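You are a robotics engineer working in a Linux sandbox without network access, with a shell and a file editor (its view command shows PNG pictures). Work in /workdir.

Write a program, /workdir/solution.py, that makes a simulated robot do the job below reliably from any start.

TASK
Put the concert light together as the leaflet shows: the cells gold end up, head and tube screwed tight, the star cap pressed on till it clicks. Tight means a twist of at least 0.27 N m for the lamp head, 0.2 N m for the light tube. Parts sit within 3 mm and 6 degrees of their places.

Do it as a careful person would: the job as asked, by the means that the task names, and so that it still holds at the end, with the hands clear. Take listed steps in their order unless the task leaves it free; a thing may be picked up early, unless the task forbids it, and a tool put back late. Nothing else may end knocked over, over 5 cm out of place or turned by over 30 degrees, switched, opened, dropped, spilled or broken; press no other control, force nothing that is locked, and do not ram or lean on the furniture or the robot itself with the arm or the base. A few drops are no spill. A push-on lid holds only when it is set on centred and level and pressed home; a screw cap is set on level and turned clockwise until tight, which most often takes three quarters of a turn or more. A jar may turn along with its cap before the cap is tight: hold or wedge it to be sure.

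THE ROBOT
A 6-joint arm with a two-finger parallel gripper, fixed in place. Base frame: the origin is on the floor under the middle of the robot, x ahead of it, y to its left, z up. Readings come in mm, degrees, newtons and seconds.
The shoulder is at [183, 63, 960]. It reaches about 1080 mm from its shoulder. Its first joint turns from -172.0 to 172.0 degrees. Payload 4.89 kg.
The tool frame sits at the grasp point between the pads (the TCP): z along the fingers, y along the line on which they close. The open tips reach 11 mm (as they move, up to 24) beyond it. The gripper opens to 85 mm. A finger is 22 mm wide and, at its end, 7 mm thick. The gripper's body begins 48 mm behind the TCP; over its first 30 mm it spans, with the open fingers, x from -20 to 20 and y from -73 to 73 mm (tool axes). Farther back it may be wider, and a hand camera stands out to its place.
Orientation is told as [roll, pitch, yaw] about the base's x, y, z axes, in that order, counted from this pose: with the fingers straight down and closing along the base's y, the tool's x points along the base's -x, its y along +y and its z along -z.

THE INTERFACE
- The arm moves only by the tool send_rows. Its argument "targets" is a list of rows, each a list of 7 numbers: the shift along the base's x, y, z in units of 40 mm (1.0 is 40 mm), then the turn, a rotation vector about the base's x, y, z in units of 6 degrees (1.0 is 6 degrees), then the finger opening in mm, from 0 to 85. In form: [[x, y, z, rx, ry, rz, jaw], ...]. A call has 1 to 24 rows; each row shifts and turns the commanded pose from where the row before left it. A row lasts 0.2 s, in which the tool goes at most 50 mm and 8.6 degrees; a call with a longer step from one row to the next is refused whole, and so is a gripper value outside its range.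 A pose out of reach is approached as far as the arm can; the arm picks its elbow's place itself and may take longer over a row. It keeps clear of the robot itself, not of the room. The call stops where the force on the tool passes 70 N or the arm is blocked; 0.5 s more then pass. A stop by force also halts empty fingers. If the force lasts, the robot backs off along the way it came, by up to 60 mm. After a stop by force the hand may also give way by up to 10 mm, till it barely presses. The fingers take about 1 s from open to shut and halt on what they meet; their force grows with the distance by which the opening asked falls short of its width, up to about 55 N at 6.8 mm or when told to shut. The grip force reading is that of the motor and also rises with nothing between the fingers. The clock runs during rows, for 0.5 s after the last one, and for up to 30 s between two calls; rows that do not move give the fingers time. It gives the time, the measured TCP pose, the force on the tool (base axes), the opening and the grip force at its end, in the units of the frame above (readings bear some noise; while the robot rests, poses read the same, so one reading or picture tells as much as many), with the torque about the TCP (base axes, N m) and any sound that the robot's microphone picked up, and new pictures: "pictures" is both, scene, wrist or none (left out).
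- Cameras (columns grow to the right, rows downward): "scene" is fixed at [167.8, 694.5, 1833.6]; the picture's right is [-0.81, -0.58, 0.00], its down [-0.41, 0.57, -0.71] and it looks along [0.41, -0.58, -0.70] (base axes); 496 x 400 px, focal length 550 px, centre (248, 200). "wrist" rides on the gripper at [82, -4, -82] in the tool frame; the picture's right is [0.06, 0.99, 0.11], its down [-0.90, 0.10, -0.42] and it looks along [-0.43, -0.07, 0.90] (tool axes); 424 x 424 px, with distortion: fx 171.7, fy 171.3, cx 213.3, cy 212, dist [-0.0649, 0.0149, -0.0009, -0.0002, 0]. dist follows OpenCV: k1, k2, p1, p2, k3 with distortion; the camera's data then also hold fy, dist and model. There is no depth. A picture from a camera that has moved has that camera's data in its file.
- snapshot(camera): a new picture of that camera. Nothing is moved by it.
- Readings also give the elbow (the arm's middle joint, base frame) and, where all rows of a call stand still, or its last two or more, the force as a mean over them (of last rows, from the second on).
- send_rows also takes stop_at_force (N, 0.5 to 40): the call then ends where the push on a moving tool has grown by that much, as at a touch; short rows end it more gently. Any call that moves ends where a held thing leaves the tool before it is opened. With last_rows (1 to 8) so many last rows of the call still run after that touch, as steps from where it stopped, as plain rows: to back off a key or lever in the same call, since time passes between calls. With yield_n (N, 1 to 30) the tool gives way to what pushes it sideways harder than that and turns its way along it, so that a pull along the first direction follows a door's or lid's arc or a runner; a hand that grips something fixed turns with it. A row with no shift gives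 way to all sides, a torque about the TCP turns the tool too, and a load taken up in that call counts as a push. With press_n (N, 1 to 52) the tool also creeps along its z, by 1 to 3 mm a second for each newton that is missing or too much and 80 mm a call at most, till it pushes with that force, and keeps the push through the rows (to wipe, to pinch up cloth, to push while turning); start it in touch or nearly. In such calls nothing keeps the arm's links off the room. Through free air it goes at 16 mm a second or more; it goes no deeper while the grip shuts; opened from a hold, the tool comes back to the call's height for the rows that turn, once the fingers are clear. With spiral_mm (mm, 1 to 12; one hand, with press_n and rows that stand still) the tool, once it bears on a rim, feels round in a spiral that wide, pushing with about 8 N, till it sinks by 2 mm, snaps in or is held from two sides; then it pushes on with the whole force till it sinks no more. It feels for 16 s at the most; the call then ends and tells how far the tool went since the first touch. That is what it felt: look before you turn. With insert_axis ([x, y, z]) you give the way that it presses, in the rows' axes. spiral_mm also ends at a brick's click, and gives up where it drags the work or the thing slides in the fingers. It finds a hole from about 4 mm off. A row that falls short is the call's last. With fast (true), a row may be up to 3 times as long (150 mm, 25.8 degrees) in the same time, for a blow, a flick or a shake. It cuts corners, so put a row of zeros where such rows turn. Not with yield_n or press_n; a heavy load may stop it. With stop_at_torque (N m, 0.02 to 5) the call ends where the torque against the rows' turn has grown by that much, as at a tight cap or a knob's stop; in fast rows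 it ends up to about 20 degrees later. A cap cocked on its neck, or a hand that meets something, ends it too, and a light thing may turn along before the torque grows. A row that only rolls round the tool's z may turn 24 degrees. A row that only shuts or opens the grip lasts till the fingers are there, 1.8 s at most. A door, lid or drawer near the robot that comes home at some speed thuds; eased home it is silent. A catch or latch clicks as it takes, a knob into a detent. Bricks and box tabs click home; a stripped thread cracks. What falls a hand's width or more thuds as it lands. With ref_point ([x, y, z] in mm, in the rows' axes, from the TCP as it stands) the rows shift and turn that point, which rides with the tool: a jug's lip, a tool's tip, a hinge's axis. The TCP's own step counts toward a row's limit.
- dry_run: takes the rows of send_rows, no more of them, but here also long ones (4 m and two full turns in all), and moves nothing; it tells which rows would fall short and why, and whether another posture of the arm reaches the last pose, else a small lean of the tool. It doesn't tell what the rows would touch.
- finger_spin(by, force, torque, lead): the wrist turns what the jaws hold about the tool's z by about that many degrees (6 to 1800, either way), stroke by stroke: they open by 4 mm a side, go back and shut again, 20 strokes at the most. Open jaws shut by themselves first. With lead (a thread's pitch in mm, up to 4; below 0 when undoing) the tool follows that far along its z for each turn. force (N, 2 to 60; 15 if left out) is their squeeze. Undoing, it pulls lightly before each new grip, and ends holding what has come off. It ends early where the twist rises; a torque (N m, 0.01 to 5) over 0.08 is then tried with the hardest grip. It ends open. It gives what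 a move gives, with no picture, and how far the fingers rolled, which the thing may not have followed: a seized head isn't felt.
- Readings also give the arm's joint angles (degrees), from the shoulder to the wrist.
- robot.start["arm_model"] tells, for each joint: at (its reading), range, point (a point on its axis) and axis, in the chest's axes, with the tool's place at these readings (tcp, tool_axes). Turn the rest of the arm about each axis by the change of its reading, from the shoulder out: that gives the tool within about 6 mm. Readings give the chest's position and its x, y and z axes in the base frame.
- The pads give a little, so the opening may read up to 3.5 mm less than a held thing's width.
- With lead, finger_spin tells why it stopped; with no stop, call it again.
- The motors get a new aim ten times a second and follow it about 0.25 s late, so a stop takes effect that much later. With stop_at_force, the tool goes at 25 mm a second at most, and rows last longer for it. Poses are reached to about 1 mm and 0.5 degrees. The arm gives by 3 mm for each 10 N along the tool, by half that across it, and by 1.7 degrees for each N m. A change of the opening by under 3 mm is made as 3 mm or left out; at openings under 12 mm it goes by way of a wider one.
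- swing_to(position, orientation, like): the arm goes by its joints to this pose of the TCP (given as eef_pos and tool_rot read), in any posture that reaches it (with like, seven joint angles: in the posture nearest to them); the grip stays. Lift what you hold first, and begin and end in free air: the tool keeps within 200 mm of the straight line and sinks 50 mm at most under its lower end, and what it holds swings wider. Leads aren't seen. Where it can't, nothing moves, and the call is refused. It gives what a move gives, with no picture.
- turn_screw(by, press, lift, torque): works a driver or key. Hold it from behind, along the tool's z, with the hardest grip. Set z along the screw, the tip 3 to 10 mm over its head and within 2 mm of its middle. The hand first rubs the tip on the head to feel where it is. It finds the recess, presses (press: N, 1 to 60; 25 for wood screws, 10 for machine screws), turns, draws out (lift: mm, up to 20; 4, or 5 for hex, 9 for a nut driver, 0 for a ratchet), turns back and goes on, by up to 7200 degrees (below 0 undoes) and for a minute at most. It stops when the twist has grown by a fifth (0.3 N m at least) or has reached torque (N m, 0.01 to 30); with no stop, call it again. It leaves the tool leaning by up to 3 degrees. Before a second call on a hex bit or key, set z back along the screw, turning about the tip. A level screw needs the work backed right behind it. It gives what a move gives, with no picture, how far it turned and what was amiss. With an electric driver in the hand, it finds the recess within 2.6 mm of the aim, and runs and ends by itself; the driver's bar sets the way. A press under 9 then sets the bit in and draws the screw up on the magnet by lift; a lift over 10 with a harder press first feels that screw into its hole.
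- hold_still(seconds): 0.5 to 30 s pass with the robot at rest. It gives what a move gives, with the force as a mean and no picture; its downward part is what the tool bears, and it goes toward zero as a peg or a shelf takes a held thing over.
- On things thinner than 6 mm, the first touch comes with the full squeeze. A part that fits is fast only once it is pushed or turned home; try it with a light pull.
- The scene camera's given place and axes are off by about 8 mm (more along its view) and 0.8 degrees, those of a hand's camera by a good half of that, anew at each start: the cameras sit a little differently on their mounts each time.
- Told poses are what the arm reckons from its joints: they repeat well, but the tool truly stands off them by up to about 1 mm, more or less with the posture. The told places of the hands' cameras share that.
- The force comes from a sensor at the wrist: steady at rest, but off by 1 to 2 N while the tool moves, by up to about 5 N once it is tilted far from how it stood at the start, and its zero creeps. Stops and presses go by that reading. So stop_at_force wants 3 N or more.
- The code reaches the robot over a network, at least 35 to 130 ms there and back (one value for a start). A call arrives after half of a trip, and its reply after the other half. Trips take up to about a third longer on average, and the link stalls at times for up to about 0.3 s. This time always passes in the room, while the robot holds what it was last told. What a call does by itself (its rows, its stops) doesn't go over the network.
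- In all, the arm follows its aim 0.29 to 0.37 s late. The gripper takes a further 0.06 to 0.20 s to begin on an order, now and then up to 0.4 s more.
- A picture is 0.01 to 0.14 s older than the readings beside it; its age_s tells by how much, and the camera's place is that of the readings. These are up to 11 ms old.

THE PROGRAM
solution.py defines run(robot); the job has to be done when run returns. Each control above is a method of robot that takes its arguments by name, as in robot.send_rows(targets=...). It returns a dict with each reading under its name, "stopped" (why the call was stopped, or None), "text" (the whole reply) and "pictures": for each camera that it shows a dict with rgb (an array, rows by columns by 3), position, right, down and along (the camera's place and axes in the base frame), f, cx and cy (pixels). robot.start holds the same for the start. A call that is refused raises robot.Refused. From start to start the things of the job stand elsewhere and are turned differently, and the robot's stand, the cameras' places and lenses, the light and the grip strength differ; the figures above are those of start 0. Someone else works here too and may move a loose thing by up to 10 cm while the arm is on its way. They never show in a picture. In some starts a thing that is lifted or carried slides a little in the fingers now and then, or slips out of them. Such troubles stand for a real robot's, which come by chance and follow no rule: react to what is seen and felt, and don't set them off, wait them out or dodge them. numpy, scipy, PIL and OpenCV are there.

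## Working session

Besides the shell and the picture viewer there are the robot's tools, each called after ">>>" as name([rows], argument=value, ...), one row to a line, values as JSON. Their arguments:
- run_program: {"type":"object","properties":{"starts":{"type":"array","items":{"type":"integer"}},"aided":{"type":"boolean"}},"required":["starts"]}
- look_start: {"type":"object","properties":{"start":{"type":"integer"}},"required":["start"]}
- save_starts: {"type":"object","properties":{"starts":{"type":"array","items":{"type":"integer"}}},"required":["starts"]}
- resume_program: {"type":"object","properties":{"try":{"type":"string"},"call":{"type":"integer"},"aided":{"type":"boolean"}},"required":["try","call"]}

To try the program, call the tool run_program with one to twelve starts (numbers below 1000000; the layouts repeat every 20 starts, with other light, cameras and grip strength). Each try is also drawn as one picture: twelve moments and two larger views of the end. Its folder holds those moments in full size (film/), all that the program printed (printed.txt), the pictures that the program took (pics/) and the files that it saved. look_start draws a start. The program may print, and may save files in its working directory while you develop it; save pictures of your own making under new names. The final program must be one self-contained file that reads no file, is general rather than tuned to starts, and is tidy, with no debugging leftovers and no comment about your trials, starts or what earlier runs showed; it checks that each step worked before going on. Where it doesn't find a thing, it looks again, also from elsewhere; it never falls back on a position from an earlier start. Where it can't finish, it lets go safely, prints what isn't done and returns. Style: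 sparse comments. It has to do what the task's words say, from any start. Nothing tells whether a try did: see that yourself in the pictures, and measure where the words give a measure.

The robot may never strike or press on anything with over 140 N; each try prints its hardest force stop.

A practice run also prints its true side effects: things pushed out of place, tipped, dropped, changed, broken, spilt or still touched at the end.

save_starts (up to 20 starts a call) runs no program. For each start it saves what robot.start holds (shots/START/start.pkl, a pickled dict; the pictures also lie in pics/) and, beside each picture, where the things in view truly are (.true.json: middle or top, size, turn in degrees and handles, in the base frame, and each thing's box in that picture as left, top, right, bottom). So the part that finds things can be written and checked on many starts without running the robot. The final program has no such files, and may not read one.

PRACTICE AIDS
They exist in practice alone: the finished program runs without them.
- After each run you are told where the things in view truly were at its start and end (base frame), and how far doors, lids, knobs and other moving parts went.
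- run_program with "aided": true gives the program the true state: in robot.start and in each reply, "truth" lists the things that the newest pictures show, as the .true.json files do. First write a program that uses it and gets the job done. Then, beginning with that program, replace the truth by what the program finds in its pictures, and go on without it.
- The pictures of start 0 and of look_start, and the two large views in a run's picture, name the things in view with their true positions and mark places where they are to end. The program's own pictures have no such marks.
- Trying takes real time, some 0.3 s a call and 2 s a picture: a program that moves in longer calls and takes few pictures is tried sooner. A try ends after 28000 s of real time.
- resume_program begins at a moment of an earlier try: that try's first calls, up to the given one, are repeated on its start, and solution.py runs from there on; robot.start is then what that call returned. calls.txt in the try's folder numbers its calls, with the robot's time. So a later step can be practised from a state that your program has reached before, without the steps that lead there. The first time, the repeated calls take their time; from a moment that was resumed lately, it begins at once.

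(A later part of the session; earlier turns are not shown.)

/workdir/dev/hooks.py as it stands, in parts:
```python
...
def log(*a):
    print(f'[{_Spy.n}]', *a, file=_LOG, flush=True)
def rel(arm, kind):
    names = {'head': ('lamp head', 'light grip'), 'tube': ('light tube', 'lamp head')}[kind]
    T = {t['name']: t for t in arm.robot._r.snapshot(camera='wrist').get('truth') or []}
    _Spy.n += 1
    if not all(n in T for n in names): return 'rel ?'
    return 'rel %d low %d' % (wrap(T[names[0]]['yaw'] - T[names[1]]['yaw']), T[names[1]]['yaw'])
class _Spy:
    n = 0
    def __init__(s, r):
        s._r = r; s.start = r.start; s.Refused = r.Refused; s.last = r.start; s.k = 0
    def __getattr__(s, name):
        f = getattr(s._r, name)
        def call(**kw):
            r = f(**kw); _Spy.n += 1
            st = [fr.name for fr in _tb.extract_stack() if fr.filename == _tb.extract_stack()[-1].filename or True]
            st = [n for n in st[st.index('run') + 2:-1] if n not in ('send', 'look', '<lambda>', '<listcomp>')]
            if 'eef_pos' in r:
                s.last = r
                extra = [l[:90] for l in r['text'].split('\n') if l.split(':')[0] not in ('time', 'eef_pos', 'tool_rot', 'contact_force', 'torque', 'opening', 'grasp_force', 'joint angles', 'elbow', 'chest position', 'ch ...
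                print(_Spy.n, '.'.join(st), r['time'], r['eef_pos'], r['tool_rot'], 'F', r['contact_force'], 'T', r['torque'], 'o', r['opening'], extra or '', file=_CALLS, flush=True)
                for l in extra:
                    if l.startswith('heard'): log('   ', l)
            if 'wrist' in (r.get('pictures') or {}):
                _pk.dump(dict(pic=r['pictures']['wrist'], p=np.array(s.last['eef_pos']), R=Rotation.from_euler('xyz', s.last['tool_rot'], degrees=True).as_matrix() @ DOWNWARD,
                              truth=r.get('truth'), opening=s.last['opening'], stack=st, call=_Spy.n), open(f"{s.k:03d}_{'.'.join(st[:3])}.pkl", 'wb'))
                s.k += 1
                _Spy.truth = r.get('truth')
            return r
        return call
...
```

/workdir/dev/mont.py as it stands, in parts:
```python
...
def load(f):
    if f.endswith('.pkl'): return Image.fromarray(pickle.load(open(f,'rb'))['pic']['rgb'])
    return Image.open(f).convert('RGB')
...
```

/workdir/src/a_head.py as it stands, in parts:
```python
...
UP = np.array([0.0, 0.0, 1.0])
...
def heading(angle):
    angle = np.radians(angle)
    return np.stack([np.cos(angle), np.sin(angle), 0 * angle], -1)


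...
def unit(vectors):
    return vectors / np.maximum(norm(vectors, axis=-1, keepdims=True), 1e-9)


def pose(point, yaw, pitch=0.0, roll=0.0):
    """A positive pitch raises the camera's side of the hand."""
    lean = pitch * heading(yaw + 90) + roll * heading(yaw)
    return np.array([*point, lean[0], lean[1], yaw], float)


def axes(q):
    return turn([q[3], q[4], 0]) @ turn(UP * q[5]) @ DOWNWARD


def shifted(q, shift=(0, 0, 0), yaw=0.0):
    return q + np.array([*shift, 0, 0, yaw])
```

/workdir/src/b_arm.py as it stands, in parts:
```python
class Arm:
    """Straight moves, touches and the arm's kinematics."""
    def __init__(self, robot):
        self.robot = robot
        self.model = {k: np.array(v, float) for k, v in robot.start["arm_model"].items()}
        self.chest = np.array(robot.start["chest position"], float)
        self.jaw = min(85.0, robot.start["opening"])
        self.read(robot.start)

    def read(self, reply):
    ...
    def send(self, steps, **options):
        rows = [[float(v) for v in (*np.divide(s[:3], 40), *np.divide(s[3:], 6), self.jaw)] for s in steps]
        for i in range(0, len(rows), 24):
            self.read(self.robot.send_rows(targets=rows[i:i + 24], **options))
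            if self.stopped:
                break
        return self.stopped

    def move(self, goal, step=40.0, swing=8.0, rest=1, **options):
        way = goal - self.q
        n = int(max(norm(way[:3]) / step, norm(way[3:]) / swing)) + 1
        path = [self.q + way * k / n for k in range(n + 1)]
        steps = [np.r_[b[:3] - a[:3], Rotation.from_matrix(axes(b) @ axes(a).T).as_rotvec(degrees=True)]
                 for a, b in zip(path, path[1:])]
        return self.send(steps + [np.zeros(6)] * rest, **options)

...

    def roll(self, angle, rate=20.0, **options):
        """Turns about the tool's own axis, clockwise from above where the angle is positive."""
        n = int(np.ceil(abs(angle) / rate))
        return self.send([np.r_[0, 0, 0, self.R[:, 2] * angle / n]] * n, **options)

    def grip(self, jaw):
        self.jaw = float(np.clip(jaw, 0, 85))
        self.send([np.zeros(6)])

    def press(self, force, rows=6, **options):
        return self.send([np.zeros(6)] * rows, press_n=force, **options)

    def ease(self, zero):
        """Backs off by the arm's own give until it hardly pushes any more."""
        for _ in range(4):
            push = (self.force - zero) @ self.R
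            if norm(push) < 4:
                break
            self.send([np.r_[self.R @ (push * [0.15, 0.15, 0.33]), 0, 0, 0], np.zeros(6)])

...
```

```bash
cd /workdir && python3 - <<'EOF'
import re
s=open('src/b_arm.py').read()
old=s[s.index("    def move(self"):s.index("    def roll(self")]
new='''    def follow(self, path, rest=1, **options):
        path = [self.q, *path]
        steps = [np.r_[b[:3] - a[:3], Rotation.from_matrix(axes(b) @ axes(a).T).as_rotvec(degrees=True)]
                 for a, b in zip(path, path[1:])]
        return self.send(steps + [np.zeros(6)] * rest, **options)

    def move(self, goal, step=40.0, **options):
        way = goal - self.q
        n = int(max(norm(way[:3]) / step, norm(way[3:]) / 8)) + 1
        return self.follow(np.linspace(self.q, goal, n + 1)[1:], **options)

    def settle(self, goal, within=0.15):
        """The arm ignores tiny steps, so each correction goes by way of a short detour."""
        for _ in range(4):
            self.follow([shifted(goal, UP * 3, 1.5), goal], rest=2)
            error = goal - self.q
            if norm(error[:2]) < within and abs(error[2]) < 0.5 and norm(error[3:5]) < 0.2:
                break

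'''
open('src/b_arm.py','w').write(s.replace(old,new))
h=open('dev/hooks.py').read()
h=h.replace("s._r = r; s.start = r.start;","s._r = r; s.start = dict(r.start); s.start.setdefault('arm_model', _MODEL);")
import pickle
m=pickle.load(open('shots/12/start.pkl','rb'))['arm_model']
h=h.replace("class _Spy:","_MODEL = "+repr(m)+"\nclass _Spy:")
open('dev/hooks.py','w').write(h)
EOF
cat > dev/t1.py <<'EOF'
def run(robot):
    arm = Arm(robot); arm.jaw = 0
    kind = 'head' if arm.p[2] < 900 else 'tube'
    arm.grip(52)
    q = pose([591.6, -209.3, arm.p[2] + 0.7], 115)
    arm.roll(arm.q[5] - 115)
    arm.settle(q)
    zero = arm.force, arm.torque
    arm.grip(0)
    tw = lambda: round(-(arm.torque - zero[1]) @ arm.R[:, 2], 2)
    arm.press(50)
    for rate in (3, 10):
        arm.roll(20, rate, press_n=50); log('plain', rate, tw(), rel(arm, kind))
    pivot = np.array([591.6, -209.3, 765])
    side = heading(arm.q[5] + 60)
    for need in (2, 4, 6, 8, 11, 14, 18, 22, 27, 33, 40):
        for _ in range(12):
            if -(arm.force - zero[0]) @ unit(side - arm.R[:, 2] * (side @ arm.R[:, 2])) > need: break
            arm.send([np.r_[0, 0, 0, np.cross(UP, side) * 0.7], np.zeros(6)], ref_point=list(pivot - arm.p), press_n=50)
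        f0 = ((arm.force - zero[0]) @ arm.R).round()
        t0 = tw()
        arm.roll(15, 3, press_n=50)
        log('need', need, 'lean', round(norm(arm.q[3:5]), 1), f0, ((arm.force - zero[0]) @ arm.R).round(), ((arm.torque - zero[1]) @ arm.R), 'tw', t0, tw(), rel(arm, kind))
    arm.ease(zero[0])
    arm.move(pose(q[:3], arm.q[5]), step=4)
    arm.grip(60); arm.move(shifted(arm.q, UP * 100)); log(rel(arm, kind))
EOF
cat src/a_head.py src/b_arm.py dev/t1.py dev/hooks.py > solution.py
```

```text
(no output)
```

>>> resume_program(try="029_start12", call=371, aided=true)

```text
start 12: the program ran to its end; ended at 617 s after 65 calls; force stops 0; side effects: none; picture: runs/030_start12/film.png
truly, at the start (base frame, mm): slim cell middle [456.0, -14.0, 773.0], turned 72.0 degrees; slim cell middle [460.0, -54.0, 773.0], turned 126.0 degrees; slim cell middle [464.0, -94.0, 773.0], turned 56.0 degrees; glitter rod middle [469.0, -135.0, 798.0], turned -21.0 degrees; lamp head middle [561.0, -347.0, 769.0], turned -147.0 degrees; light tube middle [604.0, -430.0, 763.0], turned -157.0 degrees; star cap middle [488.0, -517.0, 756.0], turned 3.0 degrees; cell holder middle [462.0, -74.0, 758.0], turned -84.0 degrees; leaflet middle [757.0, -179.0, 871.0], turned -89.0 degrees
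truly, at the end (base frame, mm): glitter rod middle [469.0, -135.0, 798.0], turned -21.0 degrees; lamp head middle [591.0, -209.0, 851.0], turned 89.0 degrees; light tube middle [604.0, -430.0, 763.0], turned -157.0 degrees; star cap middle [488.0, -517.0, 756.0], turned 3.0 degrees; light grip middle [591.0, -209.0, 796.0], turned 138.0 degrees; leaflet middle [757.0, -179.0, 871.0], turned -89.0 degrees; cell holder middle [462.0, -74.0, 758.0], turned -84.0 degrees
```

```bash
cd /workdir && cat runs/030_start12/log.txt; head -7 runs/030_start12/moves.txt | cut -c1-150
```

```text
[10] plain 3 0.2 rel -48 low -112
[12] plain 10 0.17 rel -49 low -132
[23] need 2 lean 6.2 [  2.  -2. -51.] [  4.  -6. -50.] [-0.96  0.21 -0.64] tw 0.06 0.64 rel -48 low -145
[25] need 4 lean 6.3 [  4.  -6. -50.] [  2.  -9. -49.] [-1.11  0.73 -1.08] tw 0.64 1.08 rel -49 low -158
[27] need 6 lean 6.9 [  2.  -9. -49.] [ -1.  -6. -50.] [-0.52  0.57 -0.43] tw 1.08 0.43 rel -48 low -174
[31] need 8 lean 7.9 [ -3. -11. -51.] [ -4. -12. -49.] [-0.91  0.71 -0.73] tw 0.23 0.73 rel -49 low 176
[33] need 11 lean 7.7 [ -4. -12. -49.] [ -4.  -8. -47.] [-0.73  0.47 -1.21] tw 0.73 1.21 rel -49 low 169
[37] need 14 lean 8.8 [-10. -14. -49.] [ -9. -13. -48.] [-1.01  0.75 -1.07] tw 0.72 1.07 rel -48 low 168
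[41] need 18 lean 10.5 [-18. -14. -50.] [-18. -12. -46.] [-1.1   0.44 -1.17] tw 0.7 1.17 rel -49 low 168
[44] need 22 lean 11.6 [-22. -13. -47.] [-19.  -8. -47.] [-0.64  0.32 -1.  ] tw 0.94 1.0 rel -48 low 167
[49] need 27 lean 13.3 [-28.  -6. -50.] [-28.   6. -47.] [ 0.65  0.05 -0.89] tw 0.44 0.89 rel -48 low 155
[52] need 33 lean 15.4 [-32.   8. -49.] [-32.  16. -45.] [ 1.25 -0.66 -1.42] tw 0.53 1.42 rel -49 low 150
[57] need 40 lean 18.0 [-35.  21. -49.] [-20.  25. -48.] [ 0.97 -0.92 -0.81] tw 1.03 0.81 rel -49 low 148
[65] rel -49 low 138
[65] cpu 0
1 grip 541.4 [592.3, -209.2, 861.2] [-0.3, -0.1, -86.1] F [-0.2, -0.6, -0.7] T [0.09, -0.03, -0.01] o 52.6 
2 roll 544.3 [592.3, -209.3, 861.2] [0.5, 0.1, 114.9] F [0.4, -0.3, -0.5] T [0.03, 0.05, 0.0] o 52.6 
3 settle.follow 545.9 [592.4, -209.3, 861.8] [-0.2, 0.1, 115.0] F [-0.6, 0.0, -0.6] T [0.01, -0.1, 0.0] o 52.6 
4 settle.follow 547.5 [591.2, -209.8, 861.6] [-0.2, 0.1, 115.0] F [0.5, 0.2, -0.2] T [-0.04, 0.06, -0.01] o 52.6 
5 settle.follow 549.1 [591.7, -208.9, 862.6] [0.1, -0.2, 114.9] F [-0.6, 0.4, -0.9] T [-0.04, -0.09, -0.01] o 52.6 
6 settle.follow 550.7 [591.3, -210.2, 861.1] [0.1, -0.2, 115.3] F [-1.0, -0.1, -0.3] T [0.02, -0.15, -0.01] o 52.6 
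7 grip 552.5 [591.6, -209.4, 861.3] [0.1, -0.2, 115.3] F [-0.4, -0.5, 0.5] T [0.04, -0.06, 0.0] o 37.4 
```

```bash
cd /workdir && cat > dev/t2.py <<'EOF'
def run(robot):
    arm = Arm(robot)
    cmd = arm.q.copy()
    def go(*steps, rest=2, tag=''):
        nonlocal cmd
        arm.send([np.array(s, float) for s in steps] + [np.zeros(6)] * rest)
        cmd = cmd + np.sum(steps, 0)
        log(tag, cmd - base, '->', arm.q - base, 'err', arm.q - cmd)
    base = np.array([520, -150, 1000, 0, 0, 0.])
    go(*[(base - cmd) / 10] * 10)
    for k in range(12): go([.25, 0, 0, 0, 0, 0], tag='x')
    for k in range(8): go([0, .3, 0, 0, 0, 0], tag='y')
    for k in range(8): go([0, 0, 0, .15, 0, 0], tag='rx')
    for k in range(10): go([.2, 0, -3, 0, 0, 0], tag='xz')
    for k in range(10): go([0, .2, 8, 0, 0, 0], [0, 0, -8, 0, 0, 0], tag='yzz')
    for k in range(8): go([0, 6.2, 0, 0, 0, 0], [0, -6, 0, 0, 0, 0], tag='yy')
EOF
cat src/a_head.py src/b_arm.py dev/t2.py dev/hooks.py > solution.py
```

```text
(no output)
```

>>> run_program(starts=[12], aided=true)

```text
start 12: the program ran to its end; ended at 84 s after 57 calls; force stops 0; side effects: none; picture: runs/031_start12/film.png
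truly, at the start (base frame, mm): slim cell middle [456.0, -14.0, 773.0], turned 72.0 degrees; slim cell middle [460.0, -54.0, 773.0], turned 126.0 degrees; slim cell middle [464.0, -94.0, 773.0], turned 56.0 degrees; glitter rod middle [469.0, -135.0, 798.0], turned -21.0 degrees; lamp head middle [561.0, -347.0, 769.0], turned -147.0 degrees; light tube middle [604.0, -430.0, 763.0], turned -157.0 degrees; star cap middle [488.0, -517.0, 756.0], turned 3.0 degrees; cell holder middle [462.0, -74.0, 758.0], turned -84.0 degrees; leaflet middle [757.0, -179.0, 871.0], turned -89.0 degrees
truly, at the end (base frame, mm): slim cell middle [456.0, -14.0, 773.0], turned 72.0 degrees; slim cell middle [460.0, -54.0, 773.0], turned 126.0 degrees; slim cell middle [464.0, -94.0, 773.0], turned 56.0 degrees; glitter rod middle [469.0, -135.0, 798.0], turned -21.0 degrees; lamp head middle [561.0, -347.0, 769.0], turned -147.0 degrees; light tube middle [604.0, -430.0, 763.0], turned -157.0 degrees; star cap middle [488.0, -517.0, 756.0], turned 3.0 degrees; light grip middle [591.0, -209.0, 796.0], turned -90.0 degrees; cell holder middle [462.0, -74.0, 758.0], turned -84.0 degrees; leaflet middle [757.0, -179.0, 871.0], turned -89.0 degrees
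```

```bash
cd /workdir && sed 's/  */ /g; s/err.*//' runs/031_start12/log.txt
```

```text
[1] [ 0. -0. 0. 0. 0. 0.] -> [-0.4 0.2 -0.1 0. -0. -0.1] 
[2] x [ 0.25 -0. 0. 0. 0. 0. ] -> [ 0.5 0. -0.2 0. -0. -0.1] 
[3] x [ 0.5 -0. 0. 0. 0. 0. ] -> [ 0.5 0. -0.2 0. -0. -0.1] 
[4] x [ 0.75 -0. 0. 0. 0. 0. ] -> [ 0.5 -0.1 -0.2 0. -0. -0.1] 
[5] x [ 1. -0. 0. 0. 0. 0.] -> [ 0.5 0. -0.2 0. -0. -0.1] 
[6] x [ 1.25 -0. 0. 0. 0. 0. ] -> [ 0.5 -0.1 -0.2 0. -0. -0.1] 
[7] x [ 1.5 -0. 0. 0. 0. 0. ] -> [ 1.5 -0.4 -0.2 0. -0. -0.1] 
[8] x [ 1.75 -0. 0. 0. 0. 0. ] -> [ 1.5 -0.4 -0.2 0. -0. -0.1] 
[9] x [ 2. -0. 0. 0. 0. 0.] -> [ 1.5 -0.4 -0.2 0. -0. -0.1] 
[10] x [ 2.25 -0. 0. 0. 0. 0. ] -> [ 1.8 0.4 -0.2 0. -0. -0.1] 
[11] x [ 2.5 -0. 0. 0. 0. 0. ] -> [ 1.8 0.4 -0.2 0. -0. -0.1] 
[12] x [ 2.75 -0. 0. 0. 0. 0. ] -> [ 3. 0.3 -0.2 0. -0. -0.1] 
[13] x [ 3. -0. 0. 0. 0. 0.] -> [ 3. 0.3 -0.2 0. -0. -0.1] 
[14] y [3. 0.3 0. 0. 0. 0. ] -> [ 3. 0.3 -0.2 0. -0. -0.1] 
[15] y [3. 0.6 0. 0. 0. 0. ] -> [ 3. 0.3 -0.2 0. -0. -0.1] 
[16] y [3. 0.9 0. 0. 0. 0. ] -> [ 2.9 1.1 -0.2 0. -0. -0.1] 
[17] y [3. 1.2 0. 0. 0. 0. ] -> [ 2.9 1.1 -0.2 0. -0. -0.1] 
[18] y [3. 1.5 0. 0. 0. 0. ] -> [ 2.5 1.5 -0.2 0. -0. -0.1] 
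[19] y [3. 1.8 0. 0. 0. 0. ] -> [ 2.5 1.5 -0.2 0. -0. -0.1] 
[20] y [3. 2.1 0. 0. 0. 0. ] -> [ 2.9 2.4 -0.4 0. -0. -0.1] 
[21] y [3. 2.4 0. 0. 0. 0. ] -> [ 2.9 2.4 -0.4 0. -0. -0.1] 
[22] rx [3. 2.4 0. 0.15 0. 0. ] -> [ 2.9 2.4 -0.4 0. -0. -0.1] 
[23] rx [3. 2.4 0. 0.3 0. 0. ] -> [ 2.9 2.4 -0.4 0. -0. -0.1] 
[24] rx [3. 2.4 0. 0.45 0. 0. ] -> [ 2.8 2.3 -0.4 0.5 -0.2 -0.1] 
[25] rx [3. 2.4 0. 0.6 0. 0. ] -> [ 2.8 2.3 -0.4 0.5 -0.2 -0.1] 
[26] rx [3. 2.4 0. 0.75 0. 0. ] -> [ 2.8 2.3 -0.4 0.5 -0.2 -0.1] 
[27] rx [3. 2.4 0. 0.9 0. 0. ] -> [ 3. 2.1 -0.2 0.8 -0. -0.1] 
[28] rx [3. 2.4 0. 1.05 0. 0. ] -> [ 3. 2.1 -0.2 0.8 -0. -0.1] 
[29] rx [3. 2.4 0. 1.2 0. 0. ] -> [ 3. 2.1 -0.2 0.8 -0. -0.1] 
[30] xz [ 3.2 2.4 -3. 1.2 0. 0. ] -> [ 2.8 2.1 -3.1 1.3 -0.2 -0.1] 
[31] xz [ 3.4 2.4 -6. 1.2 0. 0. ] -> [ 2.8 2.2 -6.1 1.3 -0.2 -0.1] 
[32] xz [ 3.6 2.4 -9. 1.2 0. 0. ] -> [ 2.9 2.2 -9.2 1.3 -0.2 -0.1] 
[33] xz [ 3.8 2.4 -12. 1.2 0. 0. ] -> [ 3. 2.2 -12.1 1.3 -0.2 -0.1] 
[34] xz [ 4. 2.4 -15. 1.2 0. 0. ] -> [ 3.9 2. -15.1 1.3 -0.2 -0.1] 
[35] xz [ 4.2 2.4 -18. 1.2 0. 0. ] -> [ 4.1 2.8 -18.2 1.3 -0.2 -0.1] 
[36] xz [ 4.4 2.4 -21. 1.2 0. 0. ] -> [ 4.2 3. -21.3 1.3 -0.2 -0.1] 
[37] xz [ 4.6 2.4 -24. 1.2 0. 0. ] -> [ 4.1 2.7 -24. 1.3 -0.2 -0.1] 
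[38] xz [ 4.8 2.4 -27. 1.2 0. 0. ] -> [ 4. 2.8 -27.2 1.3 -0.2 -0.1] 
[39] xz [ 5. 2.4 -30. 1.2 0. 0. ] -> [ 4.1 2.9 -30.3 1.3 -0.2 -0.1] 
[40] yzz [ 5. 2.6 -30. 1.2 0. 0. ] -> [ 4.1 2.9 -30.1 1.3 -0.2 -0.1] 
[41] yzz [ 5. 2.8 -30. 1.2 0. 0. ] -> [ 4.1 2.9 -30.2 1.3 -0.2 -0.1] 
[42] yzz [ 5. 3. -30. 1.2 0. 0. ] -> [ 4.1 2.9 -30.4 1.3 -0.2 -0.1] 
[43] yzz [ 5. 3.2 -30. 1.2 0. 0. ] -> [ 4.4 3.3 -30.7 1.3 -0.2 -0.1] 
[44] yzz [ 5. 3.4 -30. 1.2 0. 0. ] -> [ 4.4 3.3 -30.2 1.3 -0.2 -0.1] 
[45] yzz [ 5. 3.6 -30. 1.2 0. 0. ] -> [ 4.4 3.3 -30.3 1.3 -0.2 -0.1] 
[46] yzz [ 5. 3.8 -30. 1.2 0. 0. ] -> [ 4.4 3.3 -30.3 1.3 -0.2 -0.1] 
[47] yzz [ 5. 4. -30. 1.2 0. 0. ] -> [ 4.6 4.3 -30.3 1.3 -0.2 -0.1] 
[48] yzz [ 5. 4.2 -30. 1.2 0. 0. ] -> [ 4.5 4.3 -30.4 1.3 -0.2 -0.1] 
[49] yzz [ 5. 4.4 -30. 1.2 0. 0. ] -> [ 4.5 4.3 -30.6 1.3 -0.2 -0.1] 
[50] yy [ 5. 4.6 -30. 1.2 0. 0. ] -> [ 4.2 4.6 -30.7 1.3 -0.2 -0.1] 
[51] yy [ 5. 4.8 -30. 1.2 0. 0. ] -> [ 4.2 4.8 -30.7 1.3 -0.2 -0.1] 
[52] yy [ 5. 5. -30. 1.2 0. 0. ] -> [ 4.5 5.1 -30.5 1.3 -0.2 -0.1] 
[53] yy [ 5. 5.2 -30. 1.2 0. 0. ] -> [ 4.7 5. -30.5 1.3 -0.2 -0.1] 
[54] yy [ 5. 5.4 -30. 1.2 0. 0. ] -> [ 4.7 5.4 -30.6 1.3 -0.2 -0.1] 
[55] yy [ 5. 5.6 -30. 1.2 0. 0. ] -> [ 4.4 5.4 -30.6 1.3 -0.2 -0.1] 
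[56] yy [ 5. 5.8 -30. 1.2 0. 0. ] -> [ 4.4 6.1 -30.7 1.3 -0.2 -0.1] 
[57] yy [ 5. 6. -30. 1.2 0. 0. ] -> [ 4.6 6.1 -30.8 1.3 -0.2 -0.1] 
[57] cpu 0
```

```bash
cd /workdir && awk '$1>=324 && $1<=326' runs/029_start12/moves.txt | cut -c1-120; cat > dev/t3.py <<'EOF'
def run(robot):
    arm = Arm(robot); arm.jaw = 31
    c = np.array([591.3, -210.0, 872.4])
    yaw = -20
    def grip_at():
        t = [t for t in robot.snapshot(camera='wrist')['truth'] if t['name'] == 'light grip']
        return (t[0]['centre'], t[0]['tilt']) if t else None
    for name in ('plain', 'roll', 'wobble', 'spiral', 'tilt'):
        out = []
        for r, a in ((0, 0), (1, 0), (1, 120), (1, 240), (1.8, 60), (1.8, 180), (1.8, 300)):
            p = c + r * heading(a)
            arm.move(pose(c + UP * 6, yaw), step=5)
            zero = arm.force
            if name == 'tilt':
                side = heading(yaw)
                def at(d, z, t):
                    q = pose(p - UP * 31.5 + side * d + UP * z, yaw, t)
                    return shifted(q, -31.5 * axes(q)[:, 2])
                arm.move(at(2, 5, 7), step=5)
                arm.send([np.r_[0, 0, -2, 0, 0, 0]] * 6, stop_at_force=4)
                z = arm.p[2] - at(2, 0, 7)[2]
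                arm.follow([at(1, z, 7), at(0, z, 7), at(-1, z, 7), at(-2, z, 7), at(-3, z, 7)])
                arm.follow([at(-3, z, t) for t in (6, 5, 4, 3, 2, 1, 0, -1)] + [at(-2, z, 0), at(-1, z, 0), at(0, z, 0)], press_n=6)
            else:
                arm.move(pose(p + UP * 3, yaw), step=5)
                arm.send([np.r_[0, 0, -2, 0, 0, 0]] * 7, stop_at_force=5)
            if arm.p[2] > 868:
                if name == 'roll':
                    arm.roll(-90, 6, press_n=12)
                if name == 'wobble':
                    path = []
                    for k in range(1, 20):
                        q = np.r_[p - UP * 31.5, heading(k * 40)[:2] * 4 * min(1, k / 2, (19 - k) / 2), yaw]
                        path.append(shifted(q, -31.5 * axes(q)[:, 2]))
                    arm.follow(path, press_n=8)
                if name == 'spiral':
                    arm.press(12, spiral_mm=4)
            if name != 'plain': arm.press(10)
            out.append(round(c[2] - arm.p[2], 1))
            arm.move(shifted(arm.q, UP * 14), step=4)
        log(name, [float(o) for o in out], grip_at())
EOF
cat src/a_head.py src/b_arm.py dev/t3.py dev/hooks.py > solution.py
```

```text
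324 fit_head.insert.settle.move 456.5 [590.9, -211.1, 875.5] [-0.3, -0.4, -20.2] F [1.0, 0.0, -0.9] T [-0.01, 0.14, -0.0
325 fit_head.insert.settle.move 457.9 [591.2, -210.1, 875.2] [0.2, 0.1, -20.2] F [0.3, 0.1, -0.8] T [-0.01, 0.04, -0.01]
326 fit_head.insert.move 460.1 [591.3, -210.0, 865.0] [0.0, -0.4, -19.7] F [0.4, -0.3, 0.1] T [0.07, 0.04, 0.0] o 37.1 [
```

>>> resume_program(try="029_start12", call=251, aided=true)

```text
start 12: the program ran to its end; ended at 786 s after 202 calls; force stops 0; side effects: wr head is still touched; picture: runs/032_start12/film.png
truly, at the start (base frame, mm): slim cell middle [456.0, -14.0, 773.0], turned 72.0 degrees; slim cell middle [460.0, -54.0, 773.0], turned 126.0 degrees; slim cell middle [464.0, -94.0, 773.0], turned 56.0 degrees; glitter rod middle [469.0, -135.0, 798.0], turned -21.0 degrees; lamp head middle [561.0, -347.0, 769.0], turned -147.0 degrees; light tube middle [604.0, -430.0, 763.0], turned -157.0 degrees; star cap middle [488.0, -517.0, 756.0], turned 3.0 degrees; cell holder middle [462.0, -74.0, 758.0], turned -84.0 degrees; leaflet middle [757.0, -179.0, 871.0], turned -89.0 degrees
truly, at the end (base frame, mm): glitter rod middle [469.0, -135.0, 798.0], turned -21.0 degrees; lamp head middle [592.0, -210.0, 873.0], turned -123.0 degrees; light tube middle [604.0, -430.0, 763.0], turned -157.0 degrees; star cap middle [488.0, -517.0, 756.0], turned 3.0 degrees; light grip middle [592.0, -209.0, 796.0], turned 47.0 degrees; leaflet middle [757.0, -179.0, 871.0], turned -89.0 degrees; cell holder middle [462.0, -74.0, 758.0], turned -84.0 degrees
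```

```bash
cd /workdir && cat runs/032_start12/log.txt
```

```text
[29] plain [0.3, 0.3, 0.2, 0.0, 0.0, 0.1, 0.3] ([592.0, -209.0, 796.0], 0)
[69] roll [-0.4, -0.1, 7.7, 7.8, 7.7, 7.9, -0.6] ([592.0, -209.0, 796.0], 0)
[112] wobble [0.4, 0.4, 0.5, 0.2, 0.4, 0.5, 0.4] ([591.0, -209.0, 796.0], 0)
[152] spiral [0.5, 0.1, 0.1, 7.6, 7.4, 7.9, 0.3] ([591.0, -210.0, 796.0], 0)
[202] tilt [7.8, 0.7, 7.3, 7.5, 7.5, 7.2, -0.3] ([592.0, -209.0, 796.0], 0)
[202] cpu 1
```

```bash
cd /workdir && awk '$1<=4 || $1>=30 && $1<=41 || $1>=153 && $1<=166|| $1>=195' runs/032_start12/moves.txt | cut -c1-125
```

```text
1 move.follow 358.1 [590.8, -209.6, 878.7] [-0.1, 0.2, -19.7] F [0.2, -0.3, -0.6] T [0.04, 0.02, 0.0] o 37.1 
2 move.follow 359.3 [591.8, -209.8, 875.9] [-0.1, 0.1, -20.3] F [-0.2, 0.1, -0.7] T [-0.01, -0.02, -0.01] o 37.1 
3  360.8 [592.0, -209.9, 872.1] [-0.1, 0.2, -20.3] F [0.4, 0.2, 0.3] T [-0.01, 0.05, 0.0] o 37.1 ['stopped in row 4: the forc
4 move.follow 362.6 [592.0, -209.9, 886.2] [-0.1, 0.2, -20.3] F [0.3, 0.0, -0.8] T [0.01, 0.03, 0.0] o 37.1 
30 move.follow 400.0 [591.1, -210.0, 878.9] [0.1, 0.0, -20.2] F [-0.7, -0.2, -0.5] T [0.02, -0.12, -0.01] o 37.1 
31 move.follow 401.2 [591.0, -210.3, 875.3] [0.1, 0.0, -20.2] F [-0.3, -0.1, -0.4] T [0.01, -0.05, 0.01] o 37.1 
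32  402.8 [591.1, -210.2, 872.1] [0.1, 0.0, -20.2] F [-0.1, -0.5, 0.1] T [0.09, 0.0, 0.0] o 37.1 ['stopped in row 5: the forc
33 roll 406.6 [592.3, -209.0, 872.8] [0.1, -0.4, 69.4] F [-1.0, 3.9, 14.2] T [0.21, 0.1, -0.08] o 37.1 
34 press 408.6 [592.2, -209.4, 872.8] [0.0, -0.3, 69.5] F [-1.0, 2.6, 9.5] T [0.13, 0.05, -0.03] o 37.1 
35 move.follow 410.3 [591.6, -210.1, 882.3] [0.1, -0.3, 70.0] F [0.0, -0.2, -1.5] T [0.03, -0.01, -0.02] o 37.1 
36 move.follow 413.7 [591.2, -210.2, 878.9] [-0.1, 0.1, -20.0] F [-0.3, 0.1, -0.5] T [-0.03, -0.04, 0.01] o 37.1 
37 move.follow 414.9 [592.6, -209.6, 875.7] [-0.1, 0.1, -20.0] F [-0.6, -0.7, -0.1] T [0.08, -0.09, 0.0] o 37.1 
38  416.5 [592.8, -209.8, 872.2] [-0.1, 0.1, -20.0] F [0.1, 0.5, 0.7] T [-0.09, 0.04, 0.0] o 37.1 ['stopped in row 5: the for
39 roll 420.2 [592.3, -209.3, 872.4] [0.4, 0.1, 69.6] F [-3.1, 2.4, 12.2] T [0.15, 0.31, -0.06] o 37.1 
40 press 422.2 [591.9, -209.7, 872.5] [0.2, 0.2, 69.8] F [-2.0, 1.9, 9.2] T [0.16, 0.18, -0.05] o 37.1 
41 move.follow 424.0 [592.4, -209.7, 881.8] [0.2, 0.2, 69.8] F [-0.6, 0.6, -1.3] T [-0.11, -0.09, -0.02] o 37.1 
153 move.follow 693.9 [590.8, -209.7, 878.3] [0.1, 0.3, -19.9] F [-0.4, -0.6, -0.9] T [0.09, -0.07, -0.01] o 37.1 
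154 move.follow 695.3 [597.0, -212.3, 876.9] [-0.2, 7.0, -19.9] F [-0.7, -0.2, -0.9] T [0.03, -0.09, 0.0] o 37.1 
155  697.0 [597.3, -212.1, 870.9] [-0.2, 7.0, -19.9] F [-0.4, 0.0, 0.3] T [0.01, -0.03, 0.0] o 37.1 ['stopped in row 6: the f
156 follow 699.0 [591.7, -210.2, 871.1] [-0.2, 6.9, -19.9] F [-0.1, -0.6, -0.6] T [0.09, -0.08, -0.01] o 37.1 
157 follow 702.2 [590.7, -209.8, 864.7] [0.1, 0.6, -20.2] F [-2.3, 0.8, 4.5] T [0.18, 0.26, -0.02] o 37.1 
158 press 704.1 [590.8, -209.6, 864.6] [-0.1, 0.4, -20.2] F [-1.9, 0.5, 9.3] T [0.06, 0.34, -0.01] o 37.1 
159 move.follow 705.9 [590.8, -209.7, 873.6] [-0.2, 0.4, -20.2] F [-1.7, 0.2, -3.4] T [0.09, 0.27, -0.02] o 37.1 
160 move.follow 707.1 [591.1, -210.1, 877.9] [0.0, 0.6, -20.2] F [-3.8, -0.4, -3.6] T [-0.05, 0.35, -0.04] o 37.1 
161 move.follow 708.5 [599.1, -212.2, 879.0] [0.0, 5.6, -19.7] F [0.7, -3.1, -1.2] T [-0.25, -0.23, 0.01] o 37.1 
162  710.1 [598.5, -212.5, 874.1] [0.2, 5.6, -19.6] F [-0.6, -0.5, -2.9] T [-0.05, -0.13, 0.0] o 37.1 ['stopped in row 5: the
163 follow 712.0 [593.3, -210.0, 875.2] [0.2, 7.7, -20.1] F [-0.5, -1.1, -0.5] T [0.18, -0.07, -0.02] o 37.1 
164 follow 715.3 [591.8, -210.0, 871.9] [-0.3, -0.4, -20.0] F [-1.2, -1.0, 4.8] T [-0.05, -0.08, -0.03] o 37.1 
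165 press 717.2 [592.0, -210.3, 871.7] [-0.5, -0.5, -20.0] F [-1.2, -0.7, 9.5] T [-0.2, -0.08, -0.04] o 37.1 
166 move.follow 719.0 [592.0, -209.6, 880.2] [0.0, 0.0, -20.0] F [-0.5, 0.2, -0.9] T [-0.02, -0.08, -0.02] o 37.1 
195 move.follow 773.6 [592.4, -210.3, 879.6] [0.0, -0.7, -20.0] F [-0.6, -0.1, -1.5] T [0.0, -0.11, -0.02] o 37.4 
196 move.follow 775.1 [597.5, -213.7, 877.2] [-0.1, 7.0, -20.0] F [0.3, 0.4, -0.4] T [-0.06, 0.04, -0.01] o 37.4 
197  776.8 [597.6, -213.6, 872.4] [-0.1, 6.9, -20.0] F [0.0, -0.3, 0.0] T [0.1, -0.01, -0.01] o 37.4 ['stopped in row 5: the 
198 follow 778.8 [593.0, -212.4, 872.6] [0.0, 6.9, -20.0] F [0.5, 0.7, 1.8] T [-0.03, -0.05, -0.01] o 37.4 
199 follow 781.9 [591.3, -211.2, 872.9] [0.0, 0.3, -19.9] F [-0.2, -0.1, 6.3] T [0.14, 0.1, -0.02] o 37.4 
200 press 783.9 [591.4, -211.3, 872.7] [0.0, 0.3, -19.9] F [-0.9, 0.4, 11.1] T [0.19, 0.18, -0.02] o 37.4 
201 move.follow 785.7 [591.5, -210.7, 882.0] [-0.1, 0.1, -20.0] F [-0.5, 0.1, -1.9] T [-0.01, -0.08, -0.03] o 37.4 
```

```bash
cd /workdir && awk '$1>=42 && $1<=194 && $2!="move.follow"' runs/032_start12/moves.txt | sed 's/o 37.[0-9]//; s/stopped in row/row/' | cut -c1-175 | awk '{ $3=""; print }' | cut -c1-150 | awk '$1<70 || $1>112'
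```

```text
44 430.2  -209.7, 872.1] [-0.2, 0.0, -19.9] F [0.0, 0.1, 0.6] T [-0.02, -0.02, 0.0] ['row 5: the force on the tool changed by as much as was asked; th
45 roll  [591.6, -209.7, 864.6] [0.0, 0.0, 69.8] F [-0.1, -0.1, 13.1] T [0.28, -0.14, -0.08]
46 press  [591.3, -209.6, 864.7] [-0.2, 0.0, 70.2] F [0.4, -0.2, 9.4] T [0.07, -0.05, -0.01]
50 444.5  -210.5, 864.8] [0.1, -0.1, -20.0] F [-0.7, -0.1, -0.2] T [0.03, -0.1, 0.01] ['row 7: the force on the tool changed by as much as was asked; 
51 press  [591.1, -210.6, 864.6] [0.1, -0.1, -20.1] F [-1.9, 1.3, 9.1] T [0.07, 0.03, 0.01]
55 452.8  -208.5, 864.8] [-0.5, -0.1, -20.1] F [-0.8, -0.7, 1.1] T [-0.04, -0.05, -0.01] ['row 7: the force on the tool changed by as much as was aske
56 press  [592.3, -208.4, 864.7] [-0.5, -0.1, -20.1] F [-3.3, -0.9, 10.0] T [-0.03, 0.03, 0.0]
60 461.2  -210.0, 864.7] [0.4, -0.5, -20.0] F [1.0, -0.4, -0.2] T [0.0, -0.14, 0.01] ['row 7: the force on the tool changed by as much as was asked; t
61 press  [589.7, -209.8, 864.5] [0.3, -0.6, -20.0] F [1.3, 0.1, 8.7] T [-0.01, -0.11, 0.0]
65 469.1  -212.0, 872.4] [-0.2, 0.0, -20.0] F [-0.2, -0.1, 1.2] T [0.01, -0.03, -0.01] ['row 5: the force on the tool changed by as much as was asked;
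66 roll  [593.5, -211.1, 873.0] [0.1, -0.6, 69.5] F [2.6, 3.7, 11.6] T [0.36, 0.03, -0.13]
67 press  [592.8, -211.2, 873.0] [0.0, -0.5, 69.6] F [2.4, 2.6, 9.4] T [0.26, 0.0, -0.07]
115 570.5  -210.8, 872.1] [0.0, -0.2, -20.0] F [-0.7, 0.0, -0.1] T [0.01, -0.11, 0.0] ['row 5: the force on the tool changed by as much as was asked; 
116 press  [592.8, -213.7, 871.9] [0.5, 0.5, -20.5] F [-0.4, 0.3, 9.5] T [0.19, -0.13, 0.0] ['the tool went since the first touch: [1.7, -2.8, -0.2]']
117 press  [592.8, -213.8, 871.9] [0.5, 0.5, -20.5] F [-0.3, 0.1, 9.5] T [0.19, -0.11, 0.0]
121 595.6  -210.5, 871.9] [-0.1, 0.3, -20.2] F [0.0, 0.3, 0.3] T [-0.02, -0.02, -0.01] ['row 4: the force on the tool changed by as much as was asked;
122 press  [589.7, -210.6, 872.4] [0.3, -0.3, -19.9] F [1.1, 0.9, 9.0] T [0.26, -0.16, -0.02] ['the tool went since the first touch: [-2.6, 0.1, 0.4]'
123 press  [589.7, -210.4, 872.3] [0.3, -0.3, -19.9] F [2.3, 0.9, 8.7] T [0.28, -0.07, -0.03]
127 620.8  -209.3, 872.5] [0.1, -0.2, -20.0] F [0.5, -0.5, 1.3] T [0.07, 0.06, 0.0] ['row 5: the force on the tool changed by as much as was asked; th
128 press  [591.7, -211.5, 872.5] [0.4, 0.0, -20.5] F [0.7, 2.7, 6.3] T [0.09, 0.06, -0.04] ['the tool went since the first touch: [0.6, -2.1, 0.3]']
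129 press  [592.2, -211.8, 872.3] [0.5, 0.1, -20.5] F [0.7, 3.2, 10.5] T [0.18, 0.1, -0.04]
133 646.5  -210.5, 865.0] [0.1, 0.1, -20.0] F [-0.2, -0.9, 0.1] T [0.13, -0.1, 0.02] ['row 7: the force on the tool changed by as much as was asked; t
134 press  [591.4, -210.6, 864.8] [0.1, 0.0, -20.0] F [-1.0, 1.4, 10.8] T [0.01, 0.01, 0.0]
138 655.0  -208.6, 865.2] [-0.4, -0.1, -20.0] F [-0.6, -1.3, 0.0] T [0.0, -0.11, -0.01] ['row 7: the force on the tool changed by as much as was asked
139 press  [592.1, -208.4, 865.0] [-0.6, -0.1, -20.0] F [-1.8, -1.2, 8.6] T [-0.02, 0.05, 0.01]
143 663.8  -209.1, 864.7] [0.0, -0.6, -20.0] F [2.2, -0.9, -0.1] T [-0.09, -0.33, 0.01] ['row 7: the force on the tool changed by as much as was asked
144 press  [590.0, -209.2, 864.5] [0.0, -0.6, -20.0] F [0.8, -0.3, 9.0] T [0.07, -0.28, -0.01]
148 671.4  -211.4, 872.0] [0.1, -0.2, -20.0] F [-1.0, -0.4, 0.4] T [0.09, -0.15, 0.0] ['row 5: the force on the tool changed by as much as was asked; 
149 press  [592.3, -211.8, 872.1] [0.0, 0.1, -21.7] F [1.2, 0.7, 6.7] T [0.22, -0.13, -0.03] ['the tool went since the first touch: [-0.1, -0.2, 0.2]'
150 press  [592.7, -212.2, 872.1] [0.0, -0.2, -20.4] F [2.1, 1.9, 9.5] T [0.2, -0.04, -0.02]
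155 697.0  -212.1, 870.9] [-0.2, 7.0, -19.9] F [-0.4, 0.0, 0.3] T [0.01, -0.03, 0.0] ['row 6: the force on the tool changed by as much as was asked; t
156 follow  [591.7, -210.2, 871.1] [-0.2, 6.9, -19.9] F [-0.1, -0.6, -0.6] T [0.09, -0.08, -0.01]
157 follow  [590.7, -209.8, 864.7] [0.1, 0.6, -20.2] F [-2.3, 0.8, 4.5] T [0.18, 0.26, -0.02]
158 press  [590.8, -209.6, 864.6] [-0.1, 0.4, -20.2] F [-1.9, 0.5, 9.3] T [0.06, 0.34, -0.01]
162 710.1  -212.5, 874.1] [0.2, 5.6, -19.6] F [-0.6, -0.5, -2.9] T [-0.05, -0.13, 0.0] ['row 5: the force on the tool changed by as much as was asked;
163 follow  [593.3, -210.0, 875.2] [0.2, 7.7, -20.1] F [-0.5, -1.1, -0.5] T [0.18, -0.07, -0.02]
164 follow  [591.8, -210.0, 871.9] [-0.3, -0.4, -20.0] F [-1.2, -1.0, 4.8] T [-0.05, -0.08, -0.03]
165 press  [592.0, -210.3, 871.7] [-0.5, -0.5, -20.0] F [-1.2, -0.7, 9.5] T [-0.2, -0.08, -0.04]
169 723.4  -211.1, 871.2] [0.2, 6.9, -20.0] F [-0.6, 0.0, 1.0] T [-0.03, -0.1, 0.01] ['row 6: the force on the tool changed by as much as was asked; t
170 follow  [592.1, -209.4, 871.0] [-0.3, 6.8, -20.1] F [0.9, -0.8, -0.4] T [0.1, 0.05, 0.0]
171 follow  [589.0, -209.2, 865.2] [0.1, 0.8, -20.0] F [-3.3, 1.7, 7.2] T [0.21, 0.38, -0.01]
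172 press  [589.4, -209.0, 865.1] [-0.1, 0.8, -20.0] F [-3.4, 0.8, 9.5] T [0.16, 0.48, -0.02]
176 736.5  -213.0, 872.2] [-0.2, 7.0, -20.0] F [-0.2, 0.2, 0.0] T [-0.03, -0.04, 0.0] ['row 5: the force on the tool changed by as much as was asked; 
177 follow  [591.0, -211.2, 872.4] [-0.2, 7.0, -20.0] F [0.5, -0.5, -0.9] T [0.1, 0.05, -0.01]
178 follow  [588.7, -209.9, 865.0] [0.2, 1.0, -19.9] F [-5.1, 1.9, 7.4] T [0.3, 0.59, -0.01]
179 press  [589.3, -209.9, 864.9] [0.2, 0.9, -19.9] F [-4.4, 1.9, 9.8] T [0.29, 0.59, -0.02]
183 749.9  -211.1, 872.4] [0.1, 7.1, -19.9] F [-0.6, 0.1, 0.9] T [-0.01, -0.08, 0.0] ['row 5: the force on the tool changed by as much as was asked; t
184 follow  [592.7, -208.8, 872.1] [0.1, 7.1, -19.9] F [0.3, -0.5, -0.5] T [0.07, 0.02, 0.0]
185 follow  [589.4, -208.0, 865.1] [-0.3, 1.1, -20.4] F [-6.2, -0.1, 5.7] T [0.12, 0.7, -0.03]
186 press  [590.2, -208.6, 864.9] [-0.3, 0.9, -20.4] F [-5.4, -0.3, 10.2] T [0.15, 0.67, -0.03]
190 763.3  -211.4, 871.4] [0.0, 7.2, -20.0] F [-0.6, -0.3, 0.9] T [0.05, -0.11, -0.01] ['row 5: the force on the tool changed by as much as was asked;
191 follow  [590.5, -210.4, 871.1] [0.0, 7.1, -20.0] F [-0.3, -0.6, -0.4] T [0.07, -0.11, 0.0]
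192 follow  [587.6, -209.1, 865.2] [0.0, 0.7, -20.0] F [-4.0, 1.8, 4.7] T [0.24, 0.45, -0.03]
193 press  [587.6, -209.2, 865.2] [0.1, 0.7, -19.9] F [-3.7, 1.9, 9.5] T [0.31, 0.49, -0.03]
```

```bash
cd /workdir && cat > dev/t3.py <<'EOF'
def run(robot):
    arm = Arm(robot); arm.jaw = 31
    def truth(n):
        t = [t for t in robot._r.snapshot(camera='wrist')['truth'] if t['name'] == n]
        return t[0] if t else dict(centre=[0, 0, 0], yaw=0)
    A, b = [], []
    for y in range(-170, 140, 25):
        arm.move(pose([591 + np.random.rand(), -209 + np.random.rand(), 900], y), rest=2)
        A.append(np.c_[np.eye(2), arm.R[:2, :2]]); b.append((truth('lamp head')['centre'] - arm.p)[:2])
    x = np.linalg.lstsq(np.concatenate(A), np.concatenate(b), rcond=None)[0]
    log('bias, ecc', x, truth('light grip'))
    c = np.array([591.5 - x[0], -209.3 - x[1], 872.4])
    for yaw in range(-20, 110, 5):
        p = c - axes(pose(c, yaw)) @ [x[2], x[3], 0]
        arm.move(pose(p + UP * 7, yaw), step=5)
        arm.move(pose(p + UP * 3, yaw), step=5)
        e = (arm.p - p)[:2]
        g = truth('light grip')
        arm.send([np.r_[0, 0, -2, 0, 0, 0]] * 3, stop_at_force=5)
        log(yaw, e, g['centre'], g['yaw'], 'sunk', round(c[2] - arm.p[2], 1))
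        arm.send([np.r_[0, 0, 3, 0, 0, 0]] * 3)
EOF
cat src/a_head.py src/b_arm.py dev/t3.py dev/hooks.py > solution.py
```

```text
(no output)
```

>>> resume_program(try="029_start12", call=251, aided=true)

```text
start 12: the program ran to its end; ended at 530 s after 157 calls; force stops 0; side effects: wr head is still touched; picture: runs/033_start12/film.png
truly, at the start (base frame, mm): slim cell middle [456.0, -14.0, 773.0], turned 72.0 degrees; slim cell middle [460.0, -54.0, 773.0], turned 126.0 degrees; slim cell middle [464.0, -94.0, 773.0], turned 56.0 degrees; glitter rod middle [469.0, -135.0, 798.0], turned -21.0 degrees; lamp head middle [561.0, -347.0, 769.0], turned -147.0 degrees; light tube middle [604.0, -430.0, 763.0], turned -157.0 degrees; star cap middle [488.0, -517.0, 756.0], turned 3.0 degrees; cell holder middle [462.0, -74.0, 758.0], turned -84.0 degrees; leaflet middle [757.0, -179.0, 871.0], turned -89.0 degrees
truly, at the end (base frame, mm): glitter rod middle [469.0, -135.0, 798.0], turned -21.0 degrees; lamp head middle [592.0, -210.0, 872.0], turned 5.0 degrees; light tube middle [604.0, -430.0, 763.0], turned -157.0 degrees; star cap middle [488.0, -517.0, 756.0], turned 3.0 degrees; light grip middle [592.0, -209.0, 796.0], turned -90.0 degrees; leaflet middle [757.0, -179.0, 871.0], turned -89.0 degrees; cell holder middle [462.0, -74.0, 758.0], turned -84.0 degrees
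```

```bash
cd /workdir && cat runs/033_start12/log.txt
```

```text
[13] bias, ecc [ 0.27  0.4  -0.48  0.07] {'name': 'light grip', 'centre': [592.0, -209.0, 796.0], 'size': [34.0, 34.0, 90.0], 'yaw': -89.0, 'tilt': 0, 'foot_top_z': [751.0, 841.0]}
[16] -20 [-0.26  0.  ] [592.0, -209.0, 796.0] -89.0 sunk 2.9
[20] -15 [-0.15  0.14] [592.0, -209.0, 796.0] -89.0 sunk 2.8
[24] -10 [-0.05  0.19] [592.0, -209.0, 796.0] -89.0 sunk 3.1
[28] -5 [0.15 0.23] [592.0, -209.0, 796.0] -89.0 sunk 2.4
[32] 0 [0.05 0.17] [592.0, -209.0, 796.0] -89.0 sunk 2.5
[36] 5 [-0.06  0.21] [592.0, -209.0, 796.0] -89.0 sunk 3.3
[40] 10 [-0.07  0.25] [592.0, -209.0, 796.0] -89.0 sunk 2.4
[44] 15 [ 0.92 -0.01] [592.0, -209.0, 796.0] -89.0 sunk 0.3
[48] 20 [0.4  0.23] [592.0, -209.0, 796.0] -89.0 sunk 3.3
[52] 25 [-0.12 -0.64] [592.0, -209.0, 796.0] -89.0 sunk 0.0
[56] 30 [ 0.05 -0.5 ] [592.0, -209.0, 796.0] -89.0 sunk 0.4
[60] 35 [0.02 0.23] [592.0, -209.0, 796.0] -89.0 sunk 2.7
[64] 40 [-0.11 -0.44] [592.0, -209.0, 796.0] -89.0 sunk -0.1
[68] 45 [-0.24  0.49] [592.0, -209.0, 796.0] -89.0 sunk 2.7
[72] 50 [-0.57 -0.69] [592.0, -209.0, 796.0] -89.0 sunk -0.2
[76] 55 [-0.01 -0.37] [592.0, -209.0, 796.0] -89.0 sunk 2.1
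[80] 60 [-0.05 -0.25] [592.0, -209.0, 796.0] -89.0 sunk 0.2
[84] 65 [ 0.31 -0.44] [592.0, -209.0, 796.0] -89.0 sunk 0.4
[88] 70 [0.17 0.07] [592.0, -209.0, 796.0] -89.0 sunk 3.2
[92] 75 [-0.07 -0.32] [592.0, -209.0, 796.0] -89.0 sunk 0.1
[96] 80 [0.19 0.28] [592.0, -209.0, 796.0] -89.0 sunk 2.0
[100] 85 [-0.25  0.48] [592.0, -209.0, 796.0] -89.0 sunk 2.5
[104] 90 [ 0.21 -0.72] [592.0, -209.0, 796.0] -89.0 sunk 0.0
[108] 95 [-0.24 -0.33] [592.0, -209.0, 796.0] -89.0 sunk 0.0
[112] 100 [-0.38 -0.04] [592.0, -209.0, 796.0] -90.0 sunk 0.0
[116] 105 [ 0.29 -0.25] [592.0, -209.0, 796.0] -90.0 sunk 0.0
[117] cpu 1
```

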